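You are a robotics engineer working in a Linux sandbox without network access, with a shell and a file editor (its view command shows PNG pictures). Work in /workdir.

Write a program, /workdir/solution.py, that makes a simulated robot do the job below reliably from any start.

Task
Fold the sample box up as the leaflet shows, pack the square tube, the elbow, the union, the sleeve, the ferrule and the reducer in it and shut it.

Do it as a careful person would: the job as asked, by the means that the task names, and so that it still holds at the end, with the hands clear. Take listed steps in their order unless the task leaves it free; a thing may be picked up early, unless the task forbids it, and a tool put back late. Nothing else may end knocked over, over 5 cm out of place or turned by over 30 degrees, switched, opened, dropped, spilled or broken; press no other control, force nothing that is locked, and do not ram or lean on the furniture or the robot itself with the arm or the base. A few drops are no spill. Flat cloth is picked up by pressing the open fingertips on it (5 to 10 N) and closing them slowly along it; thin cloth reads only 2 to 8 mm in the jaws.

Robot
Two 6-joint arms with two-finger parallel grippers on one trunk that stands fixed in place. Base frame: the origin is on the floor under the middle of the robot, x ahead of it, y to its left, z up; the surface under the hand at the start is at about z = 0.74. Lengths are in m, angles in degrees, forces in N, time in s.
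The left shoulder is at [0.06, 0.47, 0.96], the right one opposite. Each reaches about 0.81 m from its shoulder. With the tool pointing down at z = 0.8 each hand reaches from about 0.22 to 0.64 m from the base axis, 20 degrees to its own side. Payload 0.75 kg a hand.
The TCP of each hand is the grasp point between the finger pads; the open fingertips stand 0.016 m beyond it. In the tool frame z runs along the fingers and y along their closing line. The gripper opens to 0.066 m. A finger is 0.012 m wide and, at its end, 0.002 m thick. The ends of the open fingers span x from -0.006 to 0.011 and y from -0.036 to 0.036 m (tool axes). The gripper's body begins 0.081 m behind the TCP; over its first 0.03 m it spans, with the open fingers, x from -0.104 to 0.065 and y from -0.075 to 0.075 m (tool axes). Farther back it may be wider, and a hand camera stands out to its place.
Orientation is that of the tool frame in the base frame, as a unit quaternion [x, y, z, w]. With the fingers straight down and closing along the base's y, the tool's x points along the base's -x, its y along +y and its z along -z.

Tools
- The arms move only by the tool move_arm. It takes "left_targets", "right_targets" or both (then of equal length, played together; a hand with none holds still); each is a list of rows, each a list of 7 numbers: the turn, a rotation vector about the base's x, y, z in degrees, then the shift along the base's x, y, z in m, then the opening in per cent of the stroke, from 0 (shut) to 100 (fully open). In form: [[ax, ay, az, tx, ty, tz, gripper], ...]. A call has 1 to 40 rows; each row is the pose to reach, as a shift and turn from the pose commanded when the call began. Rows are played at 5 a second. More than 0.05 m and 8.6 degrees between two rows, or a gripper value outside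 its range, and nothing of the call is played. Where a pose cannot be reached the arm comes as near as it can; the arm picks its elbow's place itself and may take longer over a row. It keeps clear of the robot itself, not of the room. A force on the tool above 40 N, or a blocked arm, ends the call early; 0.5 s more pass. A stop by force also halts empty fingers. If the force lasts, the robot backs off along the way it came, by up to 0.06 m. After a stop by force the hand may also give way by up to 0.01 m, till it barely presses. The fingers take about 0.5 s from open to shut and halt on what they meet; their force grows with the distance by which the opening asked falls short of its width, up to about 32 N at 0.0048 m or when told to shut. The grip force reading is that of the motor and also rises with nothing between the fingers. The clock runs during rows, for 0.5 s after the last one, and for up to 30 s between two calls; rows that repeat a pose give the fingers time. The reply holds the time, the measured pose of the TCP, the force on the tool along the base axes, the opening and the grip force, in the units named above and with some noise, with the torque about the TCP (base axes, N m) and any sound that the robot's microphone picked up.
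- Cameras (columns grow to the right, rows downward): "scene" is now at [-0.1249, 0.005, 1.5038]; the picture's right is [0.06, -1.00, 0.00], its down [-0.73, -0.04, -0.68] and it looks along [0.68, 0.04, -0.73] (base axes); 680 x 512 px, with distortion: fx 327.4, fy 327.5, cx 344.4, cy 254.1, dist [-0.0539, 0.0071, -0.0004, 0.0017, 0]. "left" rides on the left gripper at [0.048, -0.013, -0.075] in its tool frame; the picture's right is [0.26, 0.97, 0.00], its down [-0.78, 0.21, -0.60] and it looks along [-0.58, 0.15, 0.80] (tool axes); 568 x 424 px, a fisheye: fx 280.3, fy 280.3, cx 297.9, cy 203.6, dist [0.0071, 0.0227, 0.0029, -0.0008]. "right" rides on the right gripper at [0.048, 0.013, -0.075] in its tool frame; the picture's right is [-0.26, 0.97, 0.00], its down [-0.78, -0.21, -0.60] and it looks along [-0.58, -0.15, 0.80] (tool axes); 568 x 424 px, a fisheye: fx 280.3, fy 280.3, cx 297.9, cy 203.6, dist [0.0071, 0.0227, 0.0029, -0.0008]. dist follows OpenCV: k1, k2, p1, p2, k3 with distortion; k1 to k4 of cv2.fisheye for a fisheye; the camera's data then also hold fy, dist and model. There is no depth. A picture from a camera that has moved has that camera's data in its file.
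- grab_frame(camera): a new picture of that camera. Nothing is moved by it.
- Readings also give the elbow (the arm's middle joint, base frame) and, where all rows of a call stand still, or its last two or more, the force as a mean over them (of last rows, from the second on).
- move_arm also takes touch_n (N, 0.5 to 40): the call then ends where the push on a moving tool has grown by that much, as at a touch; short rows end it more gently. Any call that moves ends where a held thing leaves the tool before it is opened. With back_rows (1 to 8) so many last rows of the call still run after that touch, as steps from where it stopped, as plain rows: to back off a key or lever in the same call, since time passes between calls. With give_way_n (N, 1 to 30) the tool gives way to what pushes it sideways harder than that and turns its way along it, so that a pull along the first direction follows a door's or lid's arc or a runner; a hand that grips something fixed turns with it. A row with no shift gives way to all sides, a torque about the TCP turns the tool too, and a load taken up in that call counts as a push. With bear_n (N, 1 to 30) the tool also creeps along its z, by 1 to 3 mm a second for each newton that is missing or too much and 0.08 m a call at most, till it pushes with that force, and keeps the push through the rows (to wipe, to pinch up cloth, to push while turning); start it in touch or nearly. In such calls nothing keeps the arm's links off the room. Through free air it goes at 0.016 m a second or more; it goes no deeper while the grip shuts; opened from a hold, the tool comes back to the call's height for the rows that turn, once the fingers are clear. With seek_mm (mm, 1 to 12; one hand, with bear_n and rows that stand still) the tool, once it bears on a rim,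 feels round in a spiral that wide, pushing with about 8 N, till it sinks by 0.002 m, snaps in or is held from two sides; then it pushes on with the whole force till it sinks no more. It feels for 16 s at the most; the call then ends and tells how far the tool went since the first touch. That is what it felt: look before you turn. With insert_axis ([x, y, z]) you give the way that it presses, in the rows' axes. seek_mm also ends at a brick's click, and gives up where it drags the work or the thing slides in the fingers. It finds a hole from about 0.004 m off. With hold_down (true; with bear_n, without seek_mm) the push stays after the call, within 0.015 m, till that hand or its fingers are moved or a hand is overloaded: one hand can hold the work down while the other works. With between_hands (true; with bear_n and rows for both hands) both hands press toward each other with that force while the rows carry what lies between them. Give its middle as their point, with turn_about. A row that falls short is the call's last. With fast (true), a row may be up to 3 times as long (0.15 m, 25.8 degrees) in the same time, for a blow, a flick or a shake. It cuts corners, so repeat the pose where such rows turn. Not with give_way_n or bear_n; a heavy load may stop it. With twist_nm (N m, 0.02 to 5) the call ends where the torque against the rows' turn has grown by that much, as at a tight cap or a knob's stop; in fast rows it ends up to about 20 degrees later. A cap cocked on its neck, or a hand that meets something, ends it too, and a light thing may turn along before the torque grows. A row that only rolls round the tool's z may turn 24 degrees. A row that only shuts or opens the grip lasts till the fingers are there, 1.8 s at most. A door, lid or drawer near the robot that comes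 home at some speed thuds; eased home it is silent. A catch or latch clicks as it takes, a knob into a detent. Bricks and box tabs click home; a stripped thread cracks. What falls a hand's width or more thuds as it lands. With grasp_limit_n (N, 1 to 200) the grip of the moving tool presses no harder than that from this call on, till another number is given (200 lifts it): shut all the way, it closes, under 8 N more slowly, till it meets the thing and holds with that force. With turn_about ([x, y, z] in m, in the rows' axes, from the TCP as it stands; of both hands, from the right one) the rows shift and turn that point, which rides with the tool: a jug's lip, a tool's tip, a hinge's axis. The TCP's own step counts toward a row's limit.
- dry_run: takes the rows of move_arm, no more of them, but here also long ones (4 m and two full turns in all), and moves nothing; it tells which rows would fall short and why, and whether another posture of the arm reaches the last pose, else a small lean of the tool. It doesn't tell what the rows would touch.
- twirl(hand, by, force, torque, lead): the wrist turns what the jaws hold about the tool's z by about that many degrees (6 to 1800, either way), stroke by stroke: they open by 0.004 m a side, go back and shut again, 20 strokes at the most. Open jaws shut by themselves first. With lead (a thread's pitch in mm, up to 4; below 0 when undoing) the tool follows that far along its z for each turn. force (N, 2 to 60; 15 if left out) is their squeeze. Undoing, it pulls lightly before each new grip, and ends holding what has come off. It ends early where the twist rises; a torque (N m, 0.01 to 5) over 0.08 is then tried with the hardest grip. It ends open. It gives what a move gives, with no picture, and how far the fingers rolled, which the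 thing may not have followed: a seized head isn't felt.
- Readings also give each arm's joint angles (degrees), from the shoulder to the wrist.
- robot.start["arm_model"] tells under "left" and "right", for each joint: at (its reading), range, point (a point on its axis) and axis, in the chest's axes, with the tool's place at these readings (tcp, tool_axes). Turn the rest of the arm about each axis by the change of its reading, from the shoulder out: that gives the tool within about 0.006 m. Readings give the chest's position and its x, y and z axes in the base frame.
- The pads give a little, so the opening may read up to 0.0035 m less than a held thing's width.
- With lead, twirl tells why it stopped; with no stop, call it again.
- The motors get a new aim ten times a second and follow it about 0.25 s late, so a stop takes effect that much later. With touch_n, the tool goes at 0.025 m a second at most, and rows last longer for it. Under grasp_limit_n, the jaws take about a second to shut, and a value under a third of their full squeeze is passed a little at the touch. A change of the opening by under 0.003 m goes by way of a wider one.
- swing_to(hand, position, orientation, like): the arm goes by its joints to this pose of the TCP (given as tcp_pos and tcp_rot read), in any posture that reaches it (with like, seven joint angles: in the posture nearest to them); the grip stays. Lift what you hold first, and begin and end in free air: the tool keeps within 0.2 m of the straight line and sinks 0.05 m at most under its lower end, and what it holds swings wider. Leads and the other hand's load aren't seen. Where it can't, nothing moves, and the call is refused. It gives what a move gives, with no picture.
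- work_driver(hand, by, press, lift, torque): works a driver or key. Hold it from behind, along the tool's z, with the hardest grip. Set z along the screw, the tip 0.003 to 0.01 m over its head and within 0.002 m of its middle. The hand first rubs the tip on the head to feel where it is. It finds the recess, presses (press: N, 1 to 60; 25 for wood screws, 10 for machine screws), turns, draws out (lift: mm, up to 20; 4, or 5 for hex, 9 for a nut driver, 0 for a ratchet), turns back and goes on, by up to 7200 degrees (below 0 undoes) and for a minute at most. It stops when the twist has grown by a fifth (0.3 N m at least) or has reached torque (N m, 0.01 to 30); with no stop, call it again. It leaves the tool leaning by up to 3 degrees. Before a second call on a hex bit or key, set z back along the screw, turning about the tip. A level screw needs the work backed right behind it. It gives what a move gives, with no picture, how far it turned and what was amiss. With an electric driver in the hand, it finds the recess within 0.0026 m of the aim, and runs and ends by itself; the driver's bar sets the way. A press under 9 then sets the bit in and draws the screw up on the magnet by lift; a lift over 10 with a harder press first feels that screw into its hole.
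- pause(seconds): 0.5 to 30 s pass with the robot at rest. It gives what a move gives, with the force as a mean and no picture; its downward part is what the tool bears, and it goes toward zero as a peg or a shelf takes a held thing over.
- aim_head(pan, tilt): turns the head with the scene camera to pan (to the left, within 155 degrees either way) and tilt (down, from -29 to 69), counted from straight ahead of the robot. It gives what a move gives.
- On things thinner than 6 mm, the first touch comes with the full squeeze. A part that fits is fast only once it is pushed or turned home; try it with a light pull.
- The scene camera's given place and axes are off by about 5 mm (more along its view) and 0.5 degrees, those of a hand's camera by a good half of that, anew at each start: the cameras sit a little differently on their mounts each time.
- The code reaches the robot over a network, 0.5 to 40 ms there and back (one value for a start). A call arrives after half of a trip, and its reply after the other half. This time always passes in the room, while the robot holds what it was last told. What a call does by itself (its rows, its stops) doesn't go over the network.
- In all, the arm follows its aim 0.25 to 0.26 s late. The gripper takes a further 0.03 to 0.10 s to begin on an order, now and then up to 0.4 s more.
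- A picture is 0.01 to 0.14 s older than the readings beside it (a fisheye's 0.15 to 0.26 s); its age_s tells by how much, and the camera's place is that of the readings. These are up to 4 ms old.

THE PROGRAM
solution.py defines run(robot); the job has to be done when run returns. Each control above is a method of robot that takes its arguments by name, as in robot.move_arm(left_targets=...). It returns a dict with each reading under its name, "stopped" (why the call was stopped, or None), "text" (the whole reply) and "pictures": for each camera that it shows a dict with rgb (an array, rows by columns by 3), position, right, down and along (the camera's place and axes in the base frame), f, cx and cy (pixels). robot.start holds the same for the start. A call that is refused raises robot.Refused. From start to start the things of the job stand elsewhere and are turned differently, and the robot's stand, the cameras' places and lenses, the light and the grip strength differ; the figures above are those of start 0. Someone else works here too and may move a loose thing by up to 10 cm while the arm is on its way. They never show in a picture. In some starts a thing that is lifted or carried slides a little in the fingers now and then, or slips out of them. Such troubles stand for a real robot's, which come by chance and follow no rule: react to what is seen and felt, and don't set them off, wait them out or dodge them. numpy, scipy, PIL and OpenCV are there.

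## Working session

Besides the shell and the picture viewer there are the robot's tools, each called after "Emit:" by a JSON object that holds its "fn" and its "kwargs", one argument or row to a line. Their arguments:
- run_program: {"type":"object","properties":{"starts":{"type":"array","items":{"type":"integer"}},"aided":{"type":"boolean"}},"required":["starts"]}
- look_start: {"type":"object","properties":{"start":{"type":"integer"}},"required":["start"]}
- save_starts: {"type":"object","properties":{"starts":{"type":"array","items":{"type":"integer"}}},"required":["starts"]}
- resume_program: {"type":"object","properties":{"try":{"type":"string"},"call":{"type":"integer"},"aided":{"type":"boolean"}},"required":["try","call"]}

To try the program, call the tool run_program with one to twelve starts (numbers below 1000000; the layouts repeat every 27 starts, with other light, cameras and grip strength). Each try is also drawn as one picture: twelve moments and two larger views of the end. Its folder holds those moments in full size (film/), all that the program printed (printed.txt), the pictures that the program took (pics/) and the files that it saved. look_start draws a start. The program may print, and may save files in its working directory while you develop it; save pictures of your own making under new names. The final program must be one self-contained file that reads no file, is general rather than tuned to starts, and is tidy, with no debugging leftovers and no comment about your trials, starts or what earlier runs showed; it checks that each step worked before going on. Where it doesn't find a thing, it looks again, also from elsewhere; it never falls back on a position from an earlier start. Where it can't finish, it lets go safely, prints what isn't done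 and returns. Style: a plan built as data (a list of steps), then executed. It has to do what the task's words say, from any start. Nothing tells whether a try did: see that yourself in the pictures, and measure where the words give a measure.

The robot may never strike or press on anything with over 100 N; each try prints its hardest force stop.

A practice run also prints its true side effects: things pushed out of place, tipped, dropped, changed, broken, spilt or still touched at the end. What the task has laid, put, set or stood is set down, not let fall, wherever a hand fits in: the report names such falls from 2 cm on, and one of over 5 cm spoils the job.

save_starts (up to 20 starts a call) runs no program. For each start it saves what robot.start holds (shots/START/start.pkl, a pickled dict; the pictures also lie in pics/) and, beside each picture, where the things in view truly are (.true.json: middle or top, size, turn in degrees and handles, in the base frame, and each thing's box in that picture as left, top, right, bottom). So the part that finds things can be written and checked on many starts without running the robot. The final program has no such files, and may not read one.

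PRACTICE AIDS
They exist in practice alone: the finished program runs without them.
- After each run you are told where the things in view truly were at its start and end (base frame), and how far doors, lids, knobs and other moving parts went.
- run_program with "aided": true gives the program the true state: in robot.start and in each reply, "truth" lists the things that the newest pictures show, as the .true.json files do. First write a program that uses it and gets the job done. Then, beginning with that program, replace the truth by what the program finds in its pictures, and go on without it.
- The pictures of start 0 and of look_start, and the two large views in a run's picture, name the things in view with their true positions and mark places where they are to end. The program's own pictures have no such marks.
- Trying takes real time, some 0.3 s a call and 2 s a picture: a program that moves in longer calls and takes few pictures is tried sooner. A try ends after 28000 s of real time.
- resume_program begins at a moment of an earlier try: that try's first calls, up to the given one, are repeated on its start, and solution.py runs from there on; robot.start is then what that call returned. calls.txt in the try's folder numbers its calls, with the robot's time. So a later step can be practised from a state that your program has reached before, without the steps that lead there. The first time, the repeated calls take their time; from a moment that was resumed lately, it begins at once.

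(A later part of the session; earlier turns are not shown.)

View /tmp/a.png

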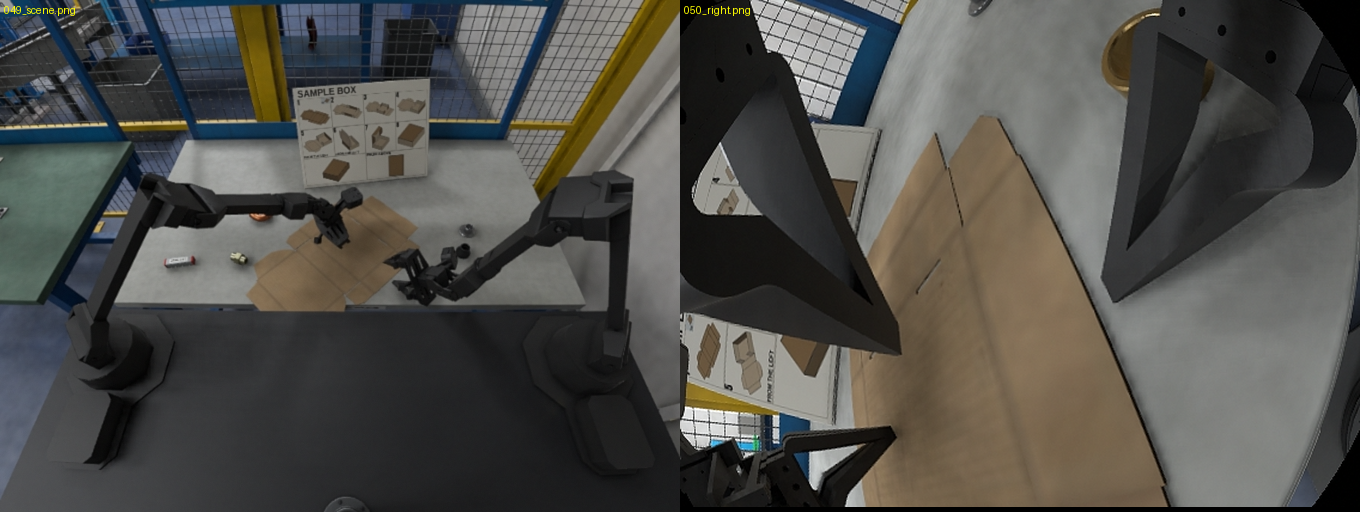

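```bash
cd /workdir; ls; wc -l src/*.py tools/*.py exp/*.py; cat src/a_geom.py src/b_arm.py
```

```text
exp
pics
runs
shots
solution.py
src
start0
tools
  139 src/a_geom.py
  155 src/b_arm.py
  216 src/c_box.py
  107 src/d_rig.py
   47 src/e_calib.py
   36 tools/ba.py
    6 tools/build.py
   33 tools/cam.py
   55 tools/dev.py
   53 tools/flat.py
   25 tools/kin.py
   11 tools/lib.py
   16 tools/mont.py
   33 exp/e1.py
  932 total
import cv2
import numpy as np
from scipy.ndimage import gaussian_filter, map_coordinates
from scipy.optimize import least_squares
from scipy.spatial.transform import Rotation

TABLE = 0.74
CARD = 0.0016
X, Y, Z = np.eye(3)


class Trouble(Exception):
    """A step that could not be done."""


# ---------------------------------------------------------------- geometry

def unit(v):
    v = np.asarray(v, float)
    return v / (np.linalg.norm(v, axis=-1, keepdims=True) + 1e-12)


def rot(vector):
    """Rotation matrix of a rotation vector in radians."""
    return cv2.Rodrigues(np.asarray(vector, float))[0]


def rotvec(matrix):
    return Rotation.from_matrix(matrix).as_rotvec()


def frame(place=(0, 0, 0), axes=None):
    pose = np.eye(4)
    pose[:3, 3] = place
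    if axes is not None:
        pose[:3, :3] = axes
    return pose


def turn(axis, degrees, pivot=(0, 0, 0)):
    """The rigid motion that turns about an axis through a pivot."""
    axes = rot(unit(axis) * np.radians(degrees))
    return frame(pivot - axes @ np.asarray(pivot, float), axes)


def inverse(pose):
    return frame(-pose[:3, :3].T @ pose[:3, 3], pose[:3, :3].T)


def apply(pose, points):
    return np.asarray(points, float) @ pose[:3, :3].T + pose[:3, 3]


def twist(values):
    """A small motion given as rotation vector and shift."""
    return frame(values[3:6], rot(values[:3]))


def blend(first, second, share):
    step = rotvec(second[:3, :3] @ first[:3, :3].T)
    return frame(first[:3, 3] + share * (second[:3, 3] - first[:3, 3]), rot(step * share) @ first[:3, :3])


def apart(first, second):
    """Distance and angle (degrees) between two poses."""
    return (np.linalg.norm(first[:3, 3] - second[:3, 3]),
            np.degrees(np.linalg.norm(rotvec(second[:3, :3] @ first[:3, :3].T))))


def wrap(degrees):
    return (degrees + 180) % 360 - 180


def heading(degrees):
    return np.array([np.cos(np.radians(degrees)), np.sin(np.radians(degrees)), 0.0])


def bearing(vector):
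    return np.degrees(np.arctan2(vector[1], vector[0]))


def tool_axes(along, closing):
    """Tool axes with the fingers along one direction and their closing line nearest to another."""
    z = unit(along)
    y = unit(closing - z * np.dot(closing, z))
    return np.column_stack([np.cross(y, z), y, z])


# ---------------------------------------------------------------- pictures

class Picture:
    """One picture with its lens, its pose in the room and two maps: log brightness and log red/blue."""

    def __init__(self, data):
        self.rgb = np.asarray(data["rgb"])[..., :3]
        axes = Rotation.from_matrix(np.column_stack([data["right"], data["down"], data["along"]])).as_matrix()
        self.pose = frame(data["position"], axes)
        self.focal = np.array([data["f"], data.get("fy", data["f"])], float)
        self.centre = np.array([data["cx"], data["cy"]], float)
        self.dist = np.array(data.get("dist", np.zeros(5)), float)
        self.fisheye = data.get("model") == "fisheye"
        values = self.rgb.astype(np.float32) + 4
        self.warmth = gaussian_filter(np.log(values[..., 0] / values[..., 2]), 0.8)
        self.light = gaussian_filter(np.log(values.mean(2)), 0.7)
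        self.hidden = np.zeros(self.light.shape, np.float32)

    def lens(self, local):
        """Pixels of points given in the camera's frame."""
        k = self.dist
        if self.fisheye:
            radius = np.hypot(local[..., 0], local[..., 1]) + 1e-12
            angle = np.minimum(np.arctan2(radius, local[..., 2]), 1.7)
            a2 = angle * angle
            scale = angle * (1 + a2 * (k[0] + a2 * (k[1] + a2 * (k[2] + a2 * k[3])))) / radius
            return local[..., :2] * scale[..., None] * self.focal + self.centre
        depth = np.maximum(local[..., 2], 1e-3)
        x, y = local[..., 0] / depth, local[..., 1] / depth
        r2 = np.minimum(x * x + y * y, 3.0)
        gain = 1 + r2 * (k[0] + r2 * (k[1] + r2 * k[4]))
        bent = np.stack([x * gain + 2 * k[2] * x * y + k[3] * (r2 + 2 * x * x),
                         y * gain + k[2] * (r2 + 2 * y * y) + 2 * k[3] * x * y], -1)
        return bent * self.focal + self.centre

    def project(self, points):
        return self.lens(apply(inverse(self.pose), points))

    def rays(self, pixels):
        pixels = np.asarray(pixels, float).reshape(-1, 1, 2)
        matrix = np.array([[self.focal[0], 0, self.centre[0]], [0, self.focal[1], self.centre[1]], [0, 0, 1]])
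        undo = cv2.fisheye.undistortPoints if self.fisheye else cv2.undistortPoints
        flat = undo(pixels, matrix, self.dist).reshape(-1, 2)
        return unit(np.column_stack([flat, np.ones(len(flat))])) @ self.pose[:3, :3].T

    def on_plane(self, pixels, height):
        rays = self.rays(pixels)
        return self.pose[:3, 3] + rays * ((height - self.pose[2, 3]) / rays[:, 2])[:, None]

    def sample(self, image, pixels, outside=0.0):
        return map_coordinates(image, [pixels[..., 1], pixels[..., 0]], order=1, cval=outside)


# ---------------------------------------------------------------- arms

JOINTS = [0, 1, 3, 4, 5, 6]
STROKE = 0.066
TIP = np.array([0.003, 0.0, 0.0168])
MOUNTS = {"left": frame((0.0482, -0.0127, -0.0748), rot((-0.5439, -0.4181, 1.2644))),
          "right": frame((0.0482, 0.0128, -0.0742), rot((-0.4481, -0.5825, 1.7594)))}
FINGER = np.array([(0.008, 0.0, 0.0168), (-0.0019, 0.0, 0.0169), (-0.0273, 0.0069, -0.055), (0.0165, 0.0199, -0.025),
                   (0.008, 0.0024, 0.0168), (-0.0019, 0.002, 0.0169), (-0.013, 0.02, -0.025), (-0.028, 0.026, -0.055),
                   (0.028, 0.0069, -0.042), (0.028, 0.026, -0.042), (0.028, 0.0069, -0.055), (0.028, 0.026, -0.06),
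                   (-0.02, 0.008, -0.081), (0.02, 0.008, -0.081), (-0.02, 0.03, -0.081), (0.02, 0.03, -0.081)])
STIFFNESS = np.array([130.0, 130.0, 110.0, 20.0, 37.0, 10.0])


class Arm:
    """Kinematics of one arm, its calibration and the play that friction leaves in its joints."""

    def __init__(self, start, side):
        model = start["arm_model"][side]
        self.side = side
        self.sign = 1 if side == "left" else -1
        self.zero = np.radians(np.array(model["at"])[JOINTS])
        self.limits = np.radians(np.array(model["range"])[JOINTS])
        self.pivots = np.array(model["point"])[JOINTS] + start["chest position"]
        self.axes = unit(np.array(model["axis"])[JOINTS])
        self.home = frame(np.add(model["tcp"], start["chest position"]),
                          Rotation.from_matrix(np.array(model["tool_axes"]).T).as_matrix())
        self.shoulder = self.pivots[1]
        self.offsets = np.zeros(6)
        self.mount = MOUNTS[side]
        self.play = np.radians([0.2, 1.1, 0.6, 0.2, 0.4, 0.2])
        self.sag = np.zeros(6)
        self.way = np.zeros(6)
        self.opening = STROKE
        self.push = np.zeros(3)
        self.read(start)
        self.order = self.reading.copy()
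        self.goal = self.pose

    def chain(self, q):
        """The flange pose at these joint angles, with each joint's axis and a point on it."""
        axes, place = np.eye(3), np.zeros(3)
        lines, points = [], []
        for axis, pivot, angle in zip(self.axes, self.pivots, q - self.zero):
            lines.append(axes @ axis)
            points.append(axes @ pivot + place)
            step = rot(axis * angle)
            place = place + axes @ (pivot - step @ pivot)
            axes = axes @ step
        return frame(place, axes) @ self.home, np.array(lines), np.array(points)

    def jacobian(self, q):
        pose, lines, points = self.chain(q)
        return pose, np.vstack([np.cross(lines, pose[:3, 3] - points).T, lines.T])

    def invert(self, target, q, rounds=40, damping=2e-6):
        """Joint angles near q that bring the flange to the target, and the error that is left."""
        for _ in range(rounds):
            pose, jacobian = self.jacobian(q)
            error = np.r_[target[:3, 3] - pose[:3, 3], 0.2 * rotvec(target[:3, :3] @ pose[:3, :3].T)]
            if np.linalg.norm(error) < 3e-5:
                break
            jacobian[3:] *= 0.2
            step = jacobian.T @ np.linalg.solve(jacobian @ jacobian.T + damping * np.eye(6), error)
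            q = np.clip(q + step * min(1.0, 0.3 / np.abs(step).max()), *self.limits.T)
        return q, np.linalg.norm(error)

    def true_pose(self, q):
        return self.chain(q + self.offsets)[0]

    def solve(self, pose, q):
        """Joint readings at which the fingers truly stand at this pose."""
        q, error = self.invert(pose, q + self.offsets)
        return q - self.offsets, error

    def read(self, reply):
        self.reading = frame(reply[self.side + "_tcp_pos"], Rotation.from_quat(reply[self.side + "_tcp_rot"]).as_matrix())
        rough = np.radians(np.array(reply[self.side + "_joint angles"])[JOINTS])
        self.q = self.invert(self.reading, rough, 2, 2e-3)[0]
        self.gap = reply[self.side + "_finger_gap"]
        self.force = np.array(reply[self.side + "_ft_force"])

    @property
    def pose(self):
        return self.true_pose(self.q)

    def orders(self, path, pushes):
        """Poses to command so that the joints, lagging by their play, follow a path of joint angles."""
        poses, last = [], self.q
        for q, push in zip(path, pushes):
            moved = np.abs(q - last) > np.radians(0.06)
            self.way = np.where(moved, np.sign(q - last), self.way)
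            last = np.where(moved, q, last)
            load = self.jacobian(q)[1][:3].T @ push / STIFFNESS
            poses.append(self.chain(q + self.way * self.play - self.sag + load)[0])
        return poses

    def postures(self, pose):
        """The sets of joint readings that reach a pose, elbow up."""
        wrist = pose[:3, 3] - 0.2 * pose[:3, 2] - self.shoulder
        swing = -self.sign * np.arctan2(wrist[1], wrist[0])
        first = self.solve(pose, self.q)
        found = [first[0]] if first[1] < 3e-4 else []
        for roll, pitch, spin in ((0, 1, 0), (0, 1, 2.2), (0, 1, -2.2), (1.5, 1, -1.5), (-1.5, 1, 1.5), (0, -0.5, 1), (0, -0.5, -1)):
            if found:
                break
            q, error = self.solve(pose, np.array([swing, 0.5, 1.5, roll, pitch, spin]))
            found += [q] * bool(error < 3e-4)
        for q in found[:1]:
            flipped = q + self.offsets
            flipped[3:] = flipped[3] + np.pi, -flipped[4], flipped[5] + np.pi
            flipped[[3, 5]] = (flipped[[3, 5]] + np.pi) % (2 * np.pi) - np.pi
            other, error = self.solve(pose, flipped - self.offsets)
            found += [other] * bool(error < 3e-4)
        return found


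def finger_points(gap):
    """The corners of both fingers in the tool's frame."""
    return np.array([(FINGER + (0, gap / 2, 0)) * (1, side, 1) for side in (-1, 1)])


def hand_at(point, axes, finger=0, gap=0.0):
    """The tool pose that puts the tip of one finger (-1 or 1; 0 for the middle) on a point."""
    return frame(np.asarray(point) - axes @ (TIP + Y * finger * gap / 2), axes)


def fit_mount(pictures, side):
    """Where the hand's camera sits on the tool, from the outline of the open fingertips."""
    light = np.exp(np.percentile([picture.light for picture in pictures], 75, axis=0))
    places, ways = [], []
    for sign, corners in zip((-1, 1), finger_points(STROKE)):
        for first, second, count, sense in ((4, 3, 14, -1), (0, 1, 6, 1), (1, 2, 18, 1)):
            for share in np.linspace(0.12, 0.8, count):
                places.append(corners[first] + share * (corners[second] - corners[first]))
                ways.append((corners[second] - corners[first]) * sign * sense)
    places, ways = np.array(places), np.array(ways)

    def pixels(shift, points):
        return pictures[0].lens(apply(inverse(MOUNTS[side]), points - shift))

    shift = np.zeros(3)
    for span in (32, 24, 16, 10, 6, 3):
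        spots = pixels(shift, places)
        across = unit((pixels(shift, places + 1e-3 * ways) - spots) @ [[0, 1], [-1, 0]])
        steps = np.arange(-span - 2, span + 2.01, 0.25)
        profile = pictures[0].sample(light, spots[:, None] + across[:, None] * steps[:, None])
        rise = (profile[:, 12:-4] - profile[:, 4:-12]) * (profile[:, :-16] < 0.7 * profile[:, 16:])
        found = spots + across * steps[8:-8][rise.argmax(1)][:, None]
        clear = rise.max(1) > 15
        shift = least_squares(lambda s: np.r_[((pixels(s, places) - found) * across).sum(1) * clear, s / 0.01],
                              shift, x_scale=0.001, loss="cauchy", f_scale=span / 5).x
    return frame(shift) @ MOUNTS[side]
```

```bash
cd /workdir; cat src/c_box.py src/d_rig.py
```

```text
# ---------------------------------------------------------------- the box

def mirrored(half):
    return half + [(-x, y) for x, y in reversed(half)]


def blank_panels():
    """Each panel of the flat blank: its parent, a point on its crease, the way it extends from there, its outline.

    The blank's frame has its origin in the middle of the floor, y toward the lid and z up.
    """
    panels = {
        "floor": (None, (0, 0), Y, mirrored([(0.101, -0.0746), (0.101, 0.0746)])),
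        "front": ("floor", (0, -0.0746), -Y, mirrored([(0.1015, -0.1288), (0.1015, -0.0746)])),
        "top": ("front", (0, -0.1288), -Y, mirrored([(0.099, -0.1333), (0.099, -0.1288)])),
        "inner": ("top", (0, -0.1333), -Y, mirrored([(0.096, -0.185), (0.099, -0.1333)])),
        "back": ("floor", (0, 0.0746), Y, mirrored([(0.101, 0.0746), (0.101, 0.1285)])),
        "lid": ("back", (0, 0.1285), Y, mirrored([(0.0975, 0.1285), (0.0975, 0.2705)])),
        "flap": ("lid", (0, 0.2705), Y, mirrored([(0.093, 0.2705), (0.0805, 0.317)])),
    }
    side = [(0.101, -0.0722), (0.1553, -0.0722), (0.1553, 0.0722), (0.101, 0.0722)]
    front_ear = [(0.1033, -0.1305), (0.1445, -0.1305), (0.1535, -0.111), (0.1535, -0.0722), (0.1033, -0.0722)]
    back_ear = [(0.1033, 0.0722), (0.1535, 0.0722), (0.1535, 0.112), (0.1435, 0.1315), (0.1033, 0.1315)]
    wing = [(0.0975, 0.1345), (0.105, 0.1362), (0.113, 0.141), (0.129, 0.1585), (0.144, 0.186), (0.144, 0.2495),
            (0.0975, 0.266)]
    for sign, mark in ((1, "+"), (-1, "-")):
        for name, parent, pivot, way, outline in (
                ("side", "floor", (0.101, 0), X, side),
                ("front ear", "side" + mark, (0.128, -0.0722), -Y, front_ear),
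                ("back ear", "side" + mark, (0.128, 0.0722), Y, back_ear),
                ("wing", "lid", (0.0975, 0.2), X, wing)):
            panels[name + mark] = (parent, (sign * pivot[0], pivot[1]), way * [sign, 1, 1],
                                   [(sign * x, y) for x, y in outline[::sign]])
    return {name: (parent, np.array([*pivot, 0.0]), way, np.array([(x, y, 0.0) for x, y in outline]))
            for name, (parent, pivot, way, outline) in panels.items()}


PANELS = blank_panels()
NAMES = list(PANELS)


def carried_by(name):
    """The panel and all that hang on it."""
    return [name] + [further for other in NAMES if PANELS[other][0] == name for further in carried_by(other)]


def edge_samples(step=0.005):
    """Points along the cut edges and creases: panel, place, outward normal and the panel beyond a crease (or -1)."""
    rows = []
    for index, (name, (parent, pivot, way, outline)) in enumerate(PANELS.items()):
        for first, second in zip(outline, np.roll(outline, -1, 0)):
            length = np.linalg.norm(second - first)
            normal = np.cross(unit(second - first), Z)
            count = int(length / step) if length > 0.007 else 0
            for share in (np.arange(count) + 0.5) / max(count, 1):
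                place = first + share * (second - first)
                if any(PANELS[child][0] == name and abs((place - PANELS[child][1]) @ PANELS[child][2]) < 1e-4
                       for child in NAMES):
                    continue
                crease = parent is not None and abs((place - pivot) @ way) < 1e-4
                rows.append((index, place, normal, NAMES.index(parent) if crease else -1))
    return [np.array(column) for column in zip(*rows)]


EDGES = edge_samples()


class Box:
    """Where the floor of the box lies and how far each crease is folded (degrees)."""

    def __init__(self, pose, angles=None):
        self.pose = pose
        self.angles = dict.fromkeys(NAMES[1:], 0.0) | (angles or {})

    def changed(self, angles):
        return Box(self.pose, self.angles | angles)

    def frames(self):
        """For each panel, the motion that takes its flat outline to where it is."""
        frames = {"floor": self.pose}
        for name, (parent, pivot, way, _) in PANELS.items():
            if parent:
                frames[name] = frames[parent] @ turn(np.cross(way, Z), self.angles[name], pivot)
        return frames

    def corners(self):
        return {name: apply(pose, PANELS[name][3]) for name, pose in self.frames().items()}

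    def cast(self, origin, rays):
        """For each ray, the first panel that it meets (-1 for none) and how far away."""
        nearest, which = np.full(len(rays), np.inf), np.full(len(rays), -1)
        for index, (name, pose) in enumerate(self.frames().items()):
            start, ways = apply(inverse(pose), origin), rays @ pose[:3, :3]
            reach = -start[2] / np.where(np.abs(ways[:, 2]) < 1e-9, 1e-9, ways[:, 2])
            outline = PANELS[name][3][:, :2]
            sides = np.roll(outline, -1, 0) - outline
            inward = np.column_stack([-sides[:, 1], sides[:, 0]])
            spots = start[:2] + ways[:, :2] * reach[:, None]
            hit = (spots @ inward.T >= (outline * inward).sum(1)).all(1) & (reach > 0) & (reach < nearest)
            nearest[hit], which[hit] = reach[hit], index
        return which, nearest


def match_edges(picture, box, span):
    """Looks up to span pixels across each visible edge of the box for that edge in the picture.

    Gives, for the edges in view: panel, place on the flat blank, direction of search, pixel found and weight.
    """
    panel, flat, normal, beyond = EDGES
    frames = np.array(list(box.frames().values()))[panel]
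    axes, eye = frames[:, :3, :3], picture.pose[:3, 3]
    places = np.einsum("nij,nj->ni", axes, flat) + frames[:, :3, 3]
    outward = np.einsum("nij,nj->ni", axes, normal)
    sight = unit(eye - places)
    facing = (axes[:, :, 2] * sight).sum(1)
    lift = np.sign(facing) * np.where((beyond < 0) & ((outward * sight).sum(1) > 0), -0.5, 0.5) * CARD
    flat = flat + np.outer(lift, Z)
    places = places + axes[:, :, 2] * lift[:, None]
    pixels = picture.project(places)
    tangent = picture.project(places + 1e-4 * np.cross(axes[:, :, 2], outward)) - pixels
    across = unit(np.column_stack([tangent[:, 1], -tangent[:, 0]]))
    across *= np.sign(((picture.project(places + 1e-4 * outward) - pixels) * across).sum(1))[:, None]
    distance = np.linalg.norm(eye - places, axis=1)
    seen = (box.cast(eye, -sight)[1] > distance - 0.006) & (picture.sample(picture.hidden, pixels, 1) < 0.5)
    panel, flat, beyond, pixels, across, distance = (a[seen] for a in (panel, flat, beyond, pixels, across, distance))
    if not seen.any():
        return panel, flat, across, pixels, distance
    margin = np.maximum(2.5, 0.004 * picture.focal[0] / distance)[:, None]
    inside = box.cast(eye, picture.rays(pixels - across * margin))[0]
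    outside = box.cast(eye, picture.rays(pixels + across * margin))[0]
    normals = np.array([pose[:3, 2] for pose in box.frames().values()])
    rim = (inside >= 0) & (outside < 0)
    level = (inside >= 0) & (outside >= 0) & ((normals[inside] * normals[outside]).sum(1) > 0.97)
    line = level & (beyond >= 0)
    fold = (inside >= 0) & (outside >= 0) & ~level

    steps = np.arange(-span - 4, span + 4.01, 0.5)
    grid = pixels[:, None] + across[:, None] * steps[:, None]
    warmth, light = picture.sample(picture.warmth, grid), picture.sample(picture.light, grid)
    blocked = picture.sample(picture.hidden, grid, 1) > 0.1
    score = np.zeros((len(pixels), len(steps) - 16))
    score[rim] = (warmth[:, 5:-11] - warmth[:, 11:-5])[rim] / 0.25
    if span <= 8:
        score[line] = ((light[:, :-16] + light[:, 16:]) / 2 - light[:, 8:-8])[line] / 0.05
    score[fold] = np.abs(light[:, 6:-10] - light[:, 10:-6])[fold] / 0.08
    score[blocked[:, :-16] | blocked[:, 16:] | blocked[:, 8:-8]] = 0
    rows = np.arange(len(pixels))
    best = np.clip((score * (1 - 0.5 * (steps[8:-8] / span) ** 2)).argmax(1), 1, score.shape[1] - 2)
    before, peak, after = score[rows, best - 1], score[rows, best], score[rows, best + 1]
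    shift = steps[8:-8][best] + 0.25 * np.clip((before - after) / np.minimum(before - 2 * peak + after, -1e-9), -1, 1)
    weight = (peak > 0.55) * np.where(rim, 1.0, 0.35)
    keep = (rim | fold | (line & (span <= 8))) & ~blocked[:, len(steps) // 2]
    return panel[keep], flat[keep], across[keep], (pixels + across * shift[:, None])[keep], weight[keep]


def edge_equations(picture, box, match, creases):
    """Misfit of matched edges in pixels, and its slopes by a twist of the box (about its middle) and by its creases."""
    panel, flat, across, found, _ = match
    frames = box.frames()
    poses = np.array(list(frames.values()))[panel]
    places = np.einsum("nij,nj->ni", poses[:, :3, :3], flat) + poses[:, :3, 3]
    pixels = picture.project(places)
    slope = np.column_stack([((picture.project(places + 1e-5 * axis) - pixels) * across).sum(1) / 1e-5 for axis in (X, Y, Z)])
    columns = [np.cross(places - box.pose[:3, 3], slope), slope]
    for name in creases:
        _, pivot, way, _ = PANELS[name]
        motion = np.cross(frames[name][:3, :3] @ np.cross(way, Z), places - apply(frames[name], pivot))
        columns.append(((motion * slope).sum(1) * np.isin(panel, [NAMES.index(n) for n in carried_by(name)]))[:, None])
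    return ((found - pixels) * across).sum(1), np.hstack(columns)


def shifted(pose, step):
    """The pose after a twist about its own origin, in the room's axes."""
    return frame(pose[:3, 3] + step[3:6], rot(step[:3]) @ pose[:3, :3])


def fit_view(picture, box, spans):
    """Fits all six freedoms of the box to one picture. Gives the pose, its information matrix and the share that fits."""
    box = Box(box.pose, box.angles)
    information, share = np.zeros((6, 6)), 0.0
    for span in spans:
        match = match_edges(picture, box, span)
        if len(match[0]) < 40:
            return box.pose, information, 0.0
        for _ in range(4):
            misfit, slopes = edge_equations(picture, box, match, [])
            weight = match[4] / (1 + (misfit / (0.2 * span + 0.1)) ** 2)
            information = slopes.T @ (slopes * weight[:, None])
            steady = np.diag([300] * 3 + [3e4] * 3) * span / 10
            box.pose = shifted(box.pose, np.linalg.solve(information + steady, slopes.T @ (weight * misfit)))
        share = ((np.abs(misfit) < 1.5) & (match[4] > 0)).mean()
    return box.pose, information, share


def find_blank(picture):
    """The flat blank's pose, by laying its outline over a top view of the table at every turn."""
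    cell, low = 0.005, np.array([-0.2, -0.85])
    xs, ys = np.meshgrid(np.arange(260) * cell + low[0], np.arange(340) * cell + low[1], indexing="ij")
    pixels = picture.project(np.stack([xs, ys, np.full_like(xs, TABLE)], -1))
    warmth, light = picture.sample(picture.warmth, pixels), picture.sample(picture.light, pixels)
    bench = (xs > 0.2) & (xs < 0.75) & (np.abs(ys) < 0.55)
    lit = light > np.percentile(light[bench], 80) - 0.75
    brown = np.clip((warmth - np.percentile(warmth[bench & lit], 30) - 0.27) / 0.15, -1, 1) * lit
    best = (-np.inf, None)
    for yaw in range(0, 360, 3):
        shape = np.zeros((151, 151), np.uint8)
        for _, _, _, outline in PANELS.values():
            cv2.fillConvexPoly(shape, np.round((apply(turn(Z, yaw), outline)[:, 1::-1] / cell + 75) * 8).astype(np.int32), 1, shift=3)
        template = 2.0 * shape - cv2.dilate(shape, np.ones((9, 9), np.uint8))
        _, score, _, (column, row) = cv2.minMaxLoc(cv2.matchTemplate(brown.astype(np.float32), template.astype(np.float32), cv2.TM_CCORR))
        if score / np.abs(template).sum() > best[0]:
            place = low + (np.array([row, column]) + 75) * cell
            best = (score / np.abs(template).sum(), frame([*place, TABLE + CARD / 2]) @ turn(Z, yaw))
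    return best[1] if best[0] > 0.5 else None


# ---------------------------------------------------------------- the robot

class Way:
    """A way point of one hand: tool pose, finger gap (None keeps it) and the force that it is to press with."""

    def __init__(self, pose, gap=None, push=(0, 0, 0)):
        self.pose, self.gap, self.push = pose, gap, np.array(push, float)


class Rig:
    """Moves the calibrated arms and takes pictures."""

    def __init__(self, robot):
        self.robot = robot
        self.arms = {side: Arm(robot.start, side) for side in ("left", "right")}
        self.scene_error = np.eye(4)
        self.heard = []

    def note(self, reply):
        for arm in self.arms.values():
            arm.read(reply)
        self.heard += [line for line in reply["text"].splitlines() if "sound" in line.lower() or "heard" in line.lower()]
        return reply

    def look(self, camera):
        picture = Picture(self.robot.grab_frame(camera=camera)["pictures"][camera])
        dark = picture.light < np.percentile(picture.light, 90) - 0.95
        dark &= picture.warmth < np.median(picture.warmth[dark]) + 0.3
        if camera == "scene":
            picture.pose = self.scene_error @ picture.pose
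        else:
            arm = self.arms[camera]
            picture.pose, picture.q = arm.pose @ arm.mount, arm.q
        picture.hidden = cv2.dilate(cv2.morphologyEx(dark.astype(np.float32), cv2.MORPH_OPEN, np.ones((4, 4))), np.ones((5, 5)))
        return picture

    def swing(self, arm, q):
        """A move by the joints, after which the commanded pose is known anew."""
        order = arm.chain(q)[0]
        arm.way = np.sign(q - arm.q)
        self.note(self.robot.swing_to(hand=arm.side, position=order[:3, 3].tolist(),
                                      orientation=Rotation.from_matrix(order[:3, :3]).as_quat().tolist(),
                                      like=np.degrees(np.insert(q, 2, 0)).tolist()))
        arm.order, arm.goal = order, arm.true_pose(q)

    def trace(self, arm, ways, speed):
        """Rows (joint readings, gap, push) along straight lines through the way points."""
        rows, q, last = [], arm.q, Way(arm.goal, arm.opening, arm.push)
        for way in ways:
            way = Way(way.pose, last.gap if way.gap is None else way.gap, way.push)
            distance, angle = apart(last.pose, way.pose)
            count = int(max(distance / (0.2 * speed), angle / min(6.0, 80 * speed), abs(way.gap - last.gap) / 0.025) + 0.999) or 1
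            for share in np.arange(1, count + 1) / count:
                q, error = arm.solve(blend(last.pose, way.pose, share), q)
                if error > 0.002:
                    raise Trouble(f"the {arm.side} hand cannot reach {way.pose[:3, 3].round(3)}")
                rows.append((q, last.gap + share * (way.gap - last.gap), last.push + share * (way.push - last.push)))
            last = way
        return rows

    def play(self, tracks, rest=1, **options):
        """Plays rows for one or both arms together; the shorter track waits at its end."""
        length = max(len(rows) for rows in tracks.values()) + rest
        orders = {}
        for arm, rows in tracks.items():
            rows = rows + rows[-1:] * (length - len(rows))
            poses = arm.orders([row[0] for row in rows], [row[2] for row in rows])
            orders[arm] = [(arm.order, arm.opening)] + [(pose, row[1]) for pose, row in zip(poses, rows)]
        steps = []
        for index in range(length):
            spans = [apart(rows[index][0], rows[index + 1][0]) for rows in orders.values()]
            count = int(max(max(distance / 0.048, angle / 8.3) for distance, angle in spans)) + 1
            steps += [{arm: (blend(rows[index][0], rows[index + 1][0], part / count), rows[index + 1][1])
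                       for arm, rows in orders.items()} for part in range(1, count + 1)]
        for begin in range(0, len(steps), 40):
            part = steps[begin:begin + 40]
            targets = {arm.side + "_targets": [
                [*np.degrees(rotvec(step[arm][0][:3, :3] @ arm.order[:3, :3].T)).tolist(),
                 *(step[arm][0][:3, 3] - arm.order[:3, 3]).tolist(), float(np.clip(step[arm][1] / STROKE, 0, 1) * 100)]
                for step in part] for arm in tracks}
            reply = self.note(self.robot.move_arm(**targets, **options))
            for arm in tracks:
                arm.order, arm.opening = part[-1][arm]
            if reply["stopped"]:
                for arm in tracks:
                    arm.order, arm.goal, arm.push = arm.reading.copy(), arm.pose, np.zeros(3)
                return reply
        for arm, rows in tracks.items():
            arm.goal, arm.push = arm.true_pose(rows[-1][0]), rows[-1][2]
        return reply

    def move(self, arm, ways, speed=0.06, **options):
        return self.play({arm: self.trace(arm, ways, speed)}, **options)

    def glide(self, arm, q, gap=None):
        """Rows that take the joints straight to a posture."""
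        gap = arm.opening if gap is None else gap
        count = int(max(np.abs(q - arm.q).max() / 0.16, apart(arm.pose, arm.true_pose(q))[0] / 0.03)) + 1
        return [(arm.q + (q - arm.q) * share, gap, np.zeros(3)) for share in np.arange(1, count + 1) / count]

    def posture(self, arm, pose):
        found = arm.postures(pose)
        if not found:
            raise Trouble(f"the {arm.side} hand cannot reach {pose[:3, 3].round(3)}")
        return min(found, key=lambda q: np.abs(q - arm.q)[3:].sum() + 0.5 * abs(q[3]))
```

```bash
cd /workdir; cat src/e_calib.py tools/dev.py tools/build.py tools/lib.py tools/mont.py exp/e1.py
```

```text
# ---------------------------------------------------------------- calibration

def leaning(yaw, lean, roll=0):
    """Tool axes: fingers down, then leant toward the heading yaw and rolled about themselves (degrees)."""
    return rot(Z * np.radians(yaw)) @ rot(Y * np.radians(180 - lean)) @ rot(Z * np.radians(roll))


def fit_arms(arms, pictures, pose):
    """Fits the arms' joint offsets, the cameras' mounts and the blank's pose to pictures of the flat blank."""
    mounts = {side: fit_mount(pictures[side], side) for side in arms}

    def unpack(values):
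        blank = shifted(pose, np.r_[0, 0, values[24], values[25:27], 0])
        return blank, {side: (values[12 * i:12 * i + 6], mounts[side] @ twist(values[12 * i + 6:12 * i + 12]))
                       for i, side in enumerate(arms)}

    def misfit(values, views):
        blank, models = unpack(values)
        rows = [values / np.array(([0.015, 0.012, 0.012, 0.05, 0.02, 0.08] + [0.005] * 3 + [0.0007] * 3) * 2 + [0.03, 0.02, 0.02])]
        for side, q, seen, root in views:
            expected = inverse(arms[side].chain(q + models[side][0])[0] @ models[side][1]) @ blank
            rows.append(root @ np.r_[rotvec(expected[:3, :3] @ seen[:3, :3].T), expected[:3, 3] - seen[:3, 3]])
        return np.concatenate(rows)

    values = np.zeros(27)
    for spans, rolls, least in (((45, 35, 25, 16, 10, 6, 3, 3), (0, -6, 6), 0.7), ((14, 9, 6, 3, 3), (0,), 0.7), ((6, 3, 2), (0,), 0.75)):
        blank, models = unpack(values)
        views = []
        for side, arm in arms.items():
            for picture in pictures[side]:
                for roll in rolls:
                    picture.pose = arm.chain(picture.q + models[side][0])[0] @ turn(Z, roll) @ models[side][1]
                    found, information, share = fit_view(picture, Box(blank), spans)
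                    if share > least:
                        axes = np.kron(np.eye(2), picture.pose[:3, :3].T)
                        seen = inverse(picture.pose) @ found
                        spread = axes @ np.linalg.inv(information + np.eye(6)) @ axes.T * 9 + np.diag([0.003] * 3 + [0.0008] * 3) ** 2
                        views.append((side, picture.q, seen, np.linalg.cholesky(np.linalg.inv(spread)).T))
                        break
        values = least_squares(misfit, values, args=(views,), x_scale=0.01, loss="soft_l1").x
    blank, models = unpack(values)
    for side, arm in arms.items():
        arm.offsets, arm.mount = models[side]
        arm.goal = arm.pose
    return blank, {side: sum(view[0] == side for view in views) for side in arms}

# ---- development helpers
import pickle, os, sys, time
from PIL import Image, ImageDraw
np.set_printoptions(precision=1, suppress=True, linewidth=200)
class Spy:
    def __init__(s, robot):
        s.r = robot; s.start = robot.start; s.Refused = robot.Refused; s.n = 0; s.truth = {}; s.log = []; s.pics = []; s.t = 0
    def __getattr__(s, name):
        if name.startswith('__'): raise AttributeError(name)
        def call(**k):
            s.n += 1
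            r = getattr(s.r, name)(**k)
            s.t = r.get('time', s.t)
            for t in r.get('truth', []) or []: s.truth[t['name'].replace('sample box ', '')] = dict(t, call=s.n)
            known = ('time','left_','right_','chest','head pan','left joints allow','right joints allow')
            extra = [l for l in r['text'].splitlines() if not l.startswith(known)] if name != 'grab_frame' else []
            if extra or r['stopped']: print(f'  [{s.n} {name} t={s.t}]', r['stopped'], extra)
            s.log.append((s.n, name, k, {a: b for a, b in r.items() if a not in ('pictures', 'text')}))
            return r
        return call
    def tr(s):
        b = s.truth.get('sample box', {})
        return f"box {b.get('centre')} {b.get('yaw')} t{b.get('tilt')} " + ' '.join(f"{n}={t['now']:.0f}" for n, t in sorted(s.truth.items()) if 'now' in t and t['call'] >= s.n - 3 and abs(t['now']) > .5)
def save(name, obj, spy):
    rig = obj if isinstance(obj, Rig) else obj.rig
    r = rig.robot; rig.robot = None
    def plain(o):
        if isinstance(o, np.ndarray): return o
        if type(o).__module__ == Rig.__module__ and not callable(o): return ('__obj__', type(o).__name__, {k: plain(v) for k, v in o.__dict__.items()})
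        if isinstance(o, dict): return {k: plain(v) for k, v in o.items()}
        if isinstance(o, list): return [plain(v) for v in o]
        return o
    pickle.dump((plain(obj), spy.n), open(f'{name}.pkl', 'wb')); rig.robot = r
    print(f'== saved {name} after call {spy.n} t={spy.t}')
def load(path, spy=None):
    def back(o):
        if isinstance(o, tuple) and len(o) == 3 and isinstance(o[0], str) and o[0] == '__obj__':
            x = object.__new__(globals()[o[1]]); x.__dict__.update({k: back(v) for k, v in o[2].items()}); return x
        if isinstance(o, dict): return {k: back(v) for k, v in o.items()}
        if isinstance(o, list): return [back(v) for v in o]
        return o
    o, n = pickle.load(open(path, 'rb')); o = back(o)
    (o if isinstance(o, Rig) else o.rig).robot = spy
    if spy: spy.n = n
    return o
def overlay(pic, box, name, crop=None, scale=2):
    im = Image.fromarray(pic.rgb).resize((pic.rgb.shape[1] * scale, pic.rgb.shape[0] * scale), Image.BICUBIC); d = ImageDraw.Draw(im)
    if box is not None:
        m = match_edges(pic, box, 2); fr = np.array(list(box.frames().values()))[m[0]]
        for u, v in (pic.project(np.einsum('nij,nj->ni', fr[:, :3, :3], m[1]) + fr[:, :3, 3]) + .5) * scale - .5: d.ellipse([u - .7, v - .7, u + .7, v + .7], fill=(0, 255, 255))
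    if pic.fisheye: im = im.rotate(180)
    elif box is not None:
        u, v = pic.project(apply(box.pose, [0, .04, .03])) * scale; im = im.crop((u - 150 * scale, v - 112 * scale, u + 150 * scale, v + 112 * scale))
    im.save(name)
import glob,sys
s=''.join(open(f).read() for f in sorted(glob.glob('/workdir/src/[a-y]_*.py')))
if len(sys.argv)>1:
    s+=open('/workdir/tools/dev.py').read()+open(sys.argv[1]).read()
else: s+=open('/workdir/src/z_run.py').read()
open('/workdir/solution.py','w').write(s); compile(s,'solution.py','exec')
import glob,pickle,json,os,sys
from PIL import Image,ImageDraw
for f in sorted(glob.glob('/workdir/src/[a-y]_*.py')): exec(compile(open(f).read(),f,'exec'))
np.set_printoptions(precision=4,suppress=True,linewidth=200)
def loadpic(png):
    d=json.load(open(png[:-4]+'.json')); d['rgb']=np.array(Image.open(png).convert('RGB')); return Picture(d)
def truth(s):
    seen={}
    for c in ['scene','left','right']:
        for t in json.load(open(f'/workdir/shots/{s}/pics/000_{c}.true.json'))['things']: seen.setdefault(t['name'],t)
    return seen
import sys,glob,os
from PIL import Image,ImageDraw
def mont(files,out,cols=3,w=568,rot=True):
    ims=[]
    for f in files:
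        im=Image.open(f).convert('RGB')
        if rot and ('left' in os.path.basename(f) or 'right' in os.path.basename(f)): im=im.rotate(180)
        im=im.resize((w,int(w*im.height/im.width)),Image.LANCZOS)
        ImageDraw.Draw(im).text((4,4),os.path.basename(f),fill=(255,255,0))
        ims.append(im)
    h=max(i.height for i in ims)
    W=Image.new('RGB',(w*cols,h*((len(ims)+cols-1)//cols)))
    for i,im in enumerate(ims): W.paste(im,((i%cols)*w,(i//cols)*h))
    W.save(out)
if __name__=='__main__':
    mont(sys.argv[4:],sys.argv[1],int(sys.argv[2]),int(sys.argv[3]))
def run(robot):
    spy=Spy(robot); rig=Rig(spy); A=rig.arms; t0=time.process_time()
    for a in A.values():
        rig.swing(a,rig.posture(a,frame((0.33,0.33*a.sign,1.0),leaning(0,0))))
        print('swing err',np.degrees(a.q-a.invert(a.order,a.q)[0]),a.way)
    rig.note(spy.aim_head(pan=0,tilt=55))
    sc=rig.look('scene'); T=find_blank(sc)
    pics={s:[] for s in A}; LOG=[]
    for x,y,z,yaw,lean,roll in [(0.30,0.19,0.93,0,0,0),(0.30,0.15,0.86,-45,5,0),(0.42,0.2,0.88,-90,10,0),(0.45,0.15,0.85,-70,25,30),(0.32,0.14,0.85,0,20,40),(0.27,0.2,0.85,-45,5,-10),(0.37,0.22,0.83,-70,20,0)]:
        rig.play({a:rig.glide(a,rig.posture(a,frame((x,y*a.sign+T[1,3]*.5,z),leaning(yaw*a.sign,lean,roll*a.sign)))) for a in A.values()},rest=2)
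        for s,a in A.items():
            pics[s].append(rig.look(s)); e=a.q-a.invert(a.order,a.q)[0]
            print(s[0],'way',a.way,'q-cmd',np.degrees(e).round(2).tolist(),'tip',(a.pose-a.goal)[:3,3]*1000)
    T,n=fit_arms(A,pics,T); print(n,T[:3,3]*1000,bearing(T[:3,0]),spy.tr(),time.process_time()-t0)
    for s,a in A.items(): print(s,np.degrees(a.offsets),(a.mount-MOUNTS[s])[:3,3]*1000)
    F,_,sh=fit_view(sc,Box(T),(6,4,3,2,2)); rig.scene_error=T@inverse(F); print(sh)
    rig.blank=T; save('cal',rig,spy)
    L,R=A['left'],A['right']
    pin=hand_at(apply(T,[0.03,0,0.001]),leaning(-60,25,0))
    out=T[:3,:3]@-X
    ax=tool_axes(-out*np.cos(.61)-Z*np.sin(.61),Z)
    def tip(x,z): p=apply(T,[-x,0,0]); p[2]=TABLE+z; return hand_at(p,ax,-1,STROKE)
    rig.play({L:rig.glide(L,rig.posture(L,frame(Z*.06)@pin),0),R:rig.glide(R,rig.posture(R,tip(.18,.06)))})
    rig.move(L,[Way(frame(Z*.005)@pin),Way(pin)]); print('pin',(L.pose-pin)[:3,3]*1000,L.force)
    for f in (2,4,6,8):
        rig.move(L,[Way(pin,push=-Z*f)]); print('pin',f,(L.pose-pin)[:3,3]*1000,L.force)
    def st(tag):
        p=apply(inverse(T),apply(R.pose,TIP-Y*R.gap/2)); rig.look('scene'); rig.look('right'); print(tag,'tip',p*1000,R.force,spy.tr())
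    rig.move(R,[Way(tip(.175,.006)),Way(tip(.17,.002),push=-Z*2)]); st('down')
    for x in (.16,.152,.145,.135):
        rig.move(R,[Way(tip(x,.002),push=-Z*2)],speed=.02); st(x)
    save('scoop',rig,spy)
    pickle.dump(spy.log,open('log.pkl','wb'))
```

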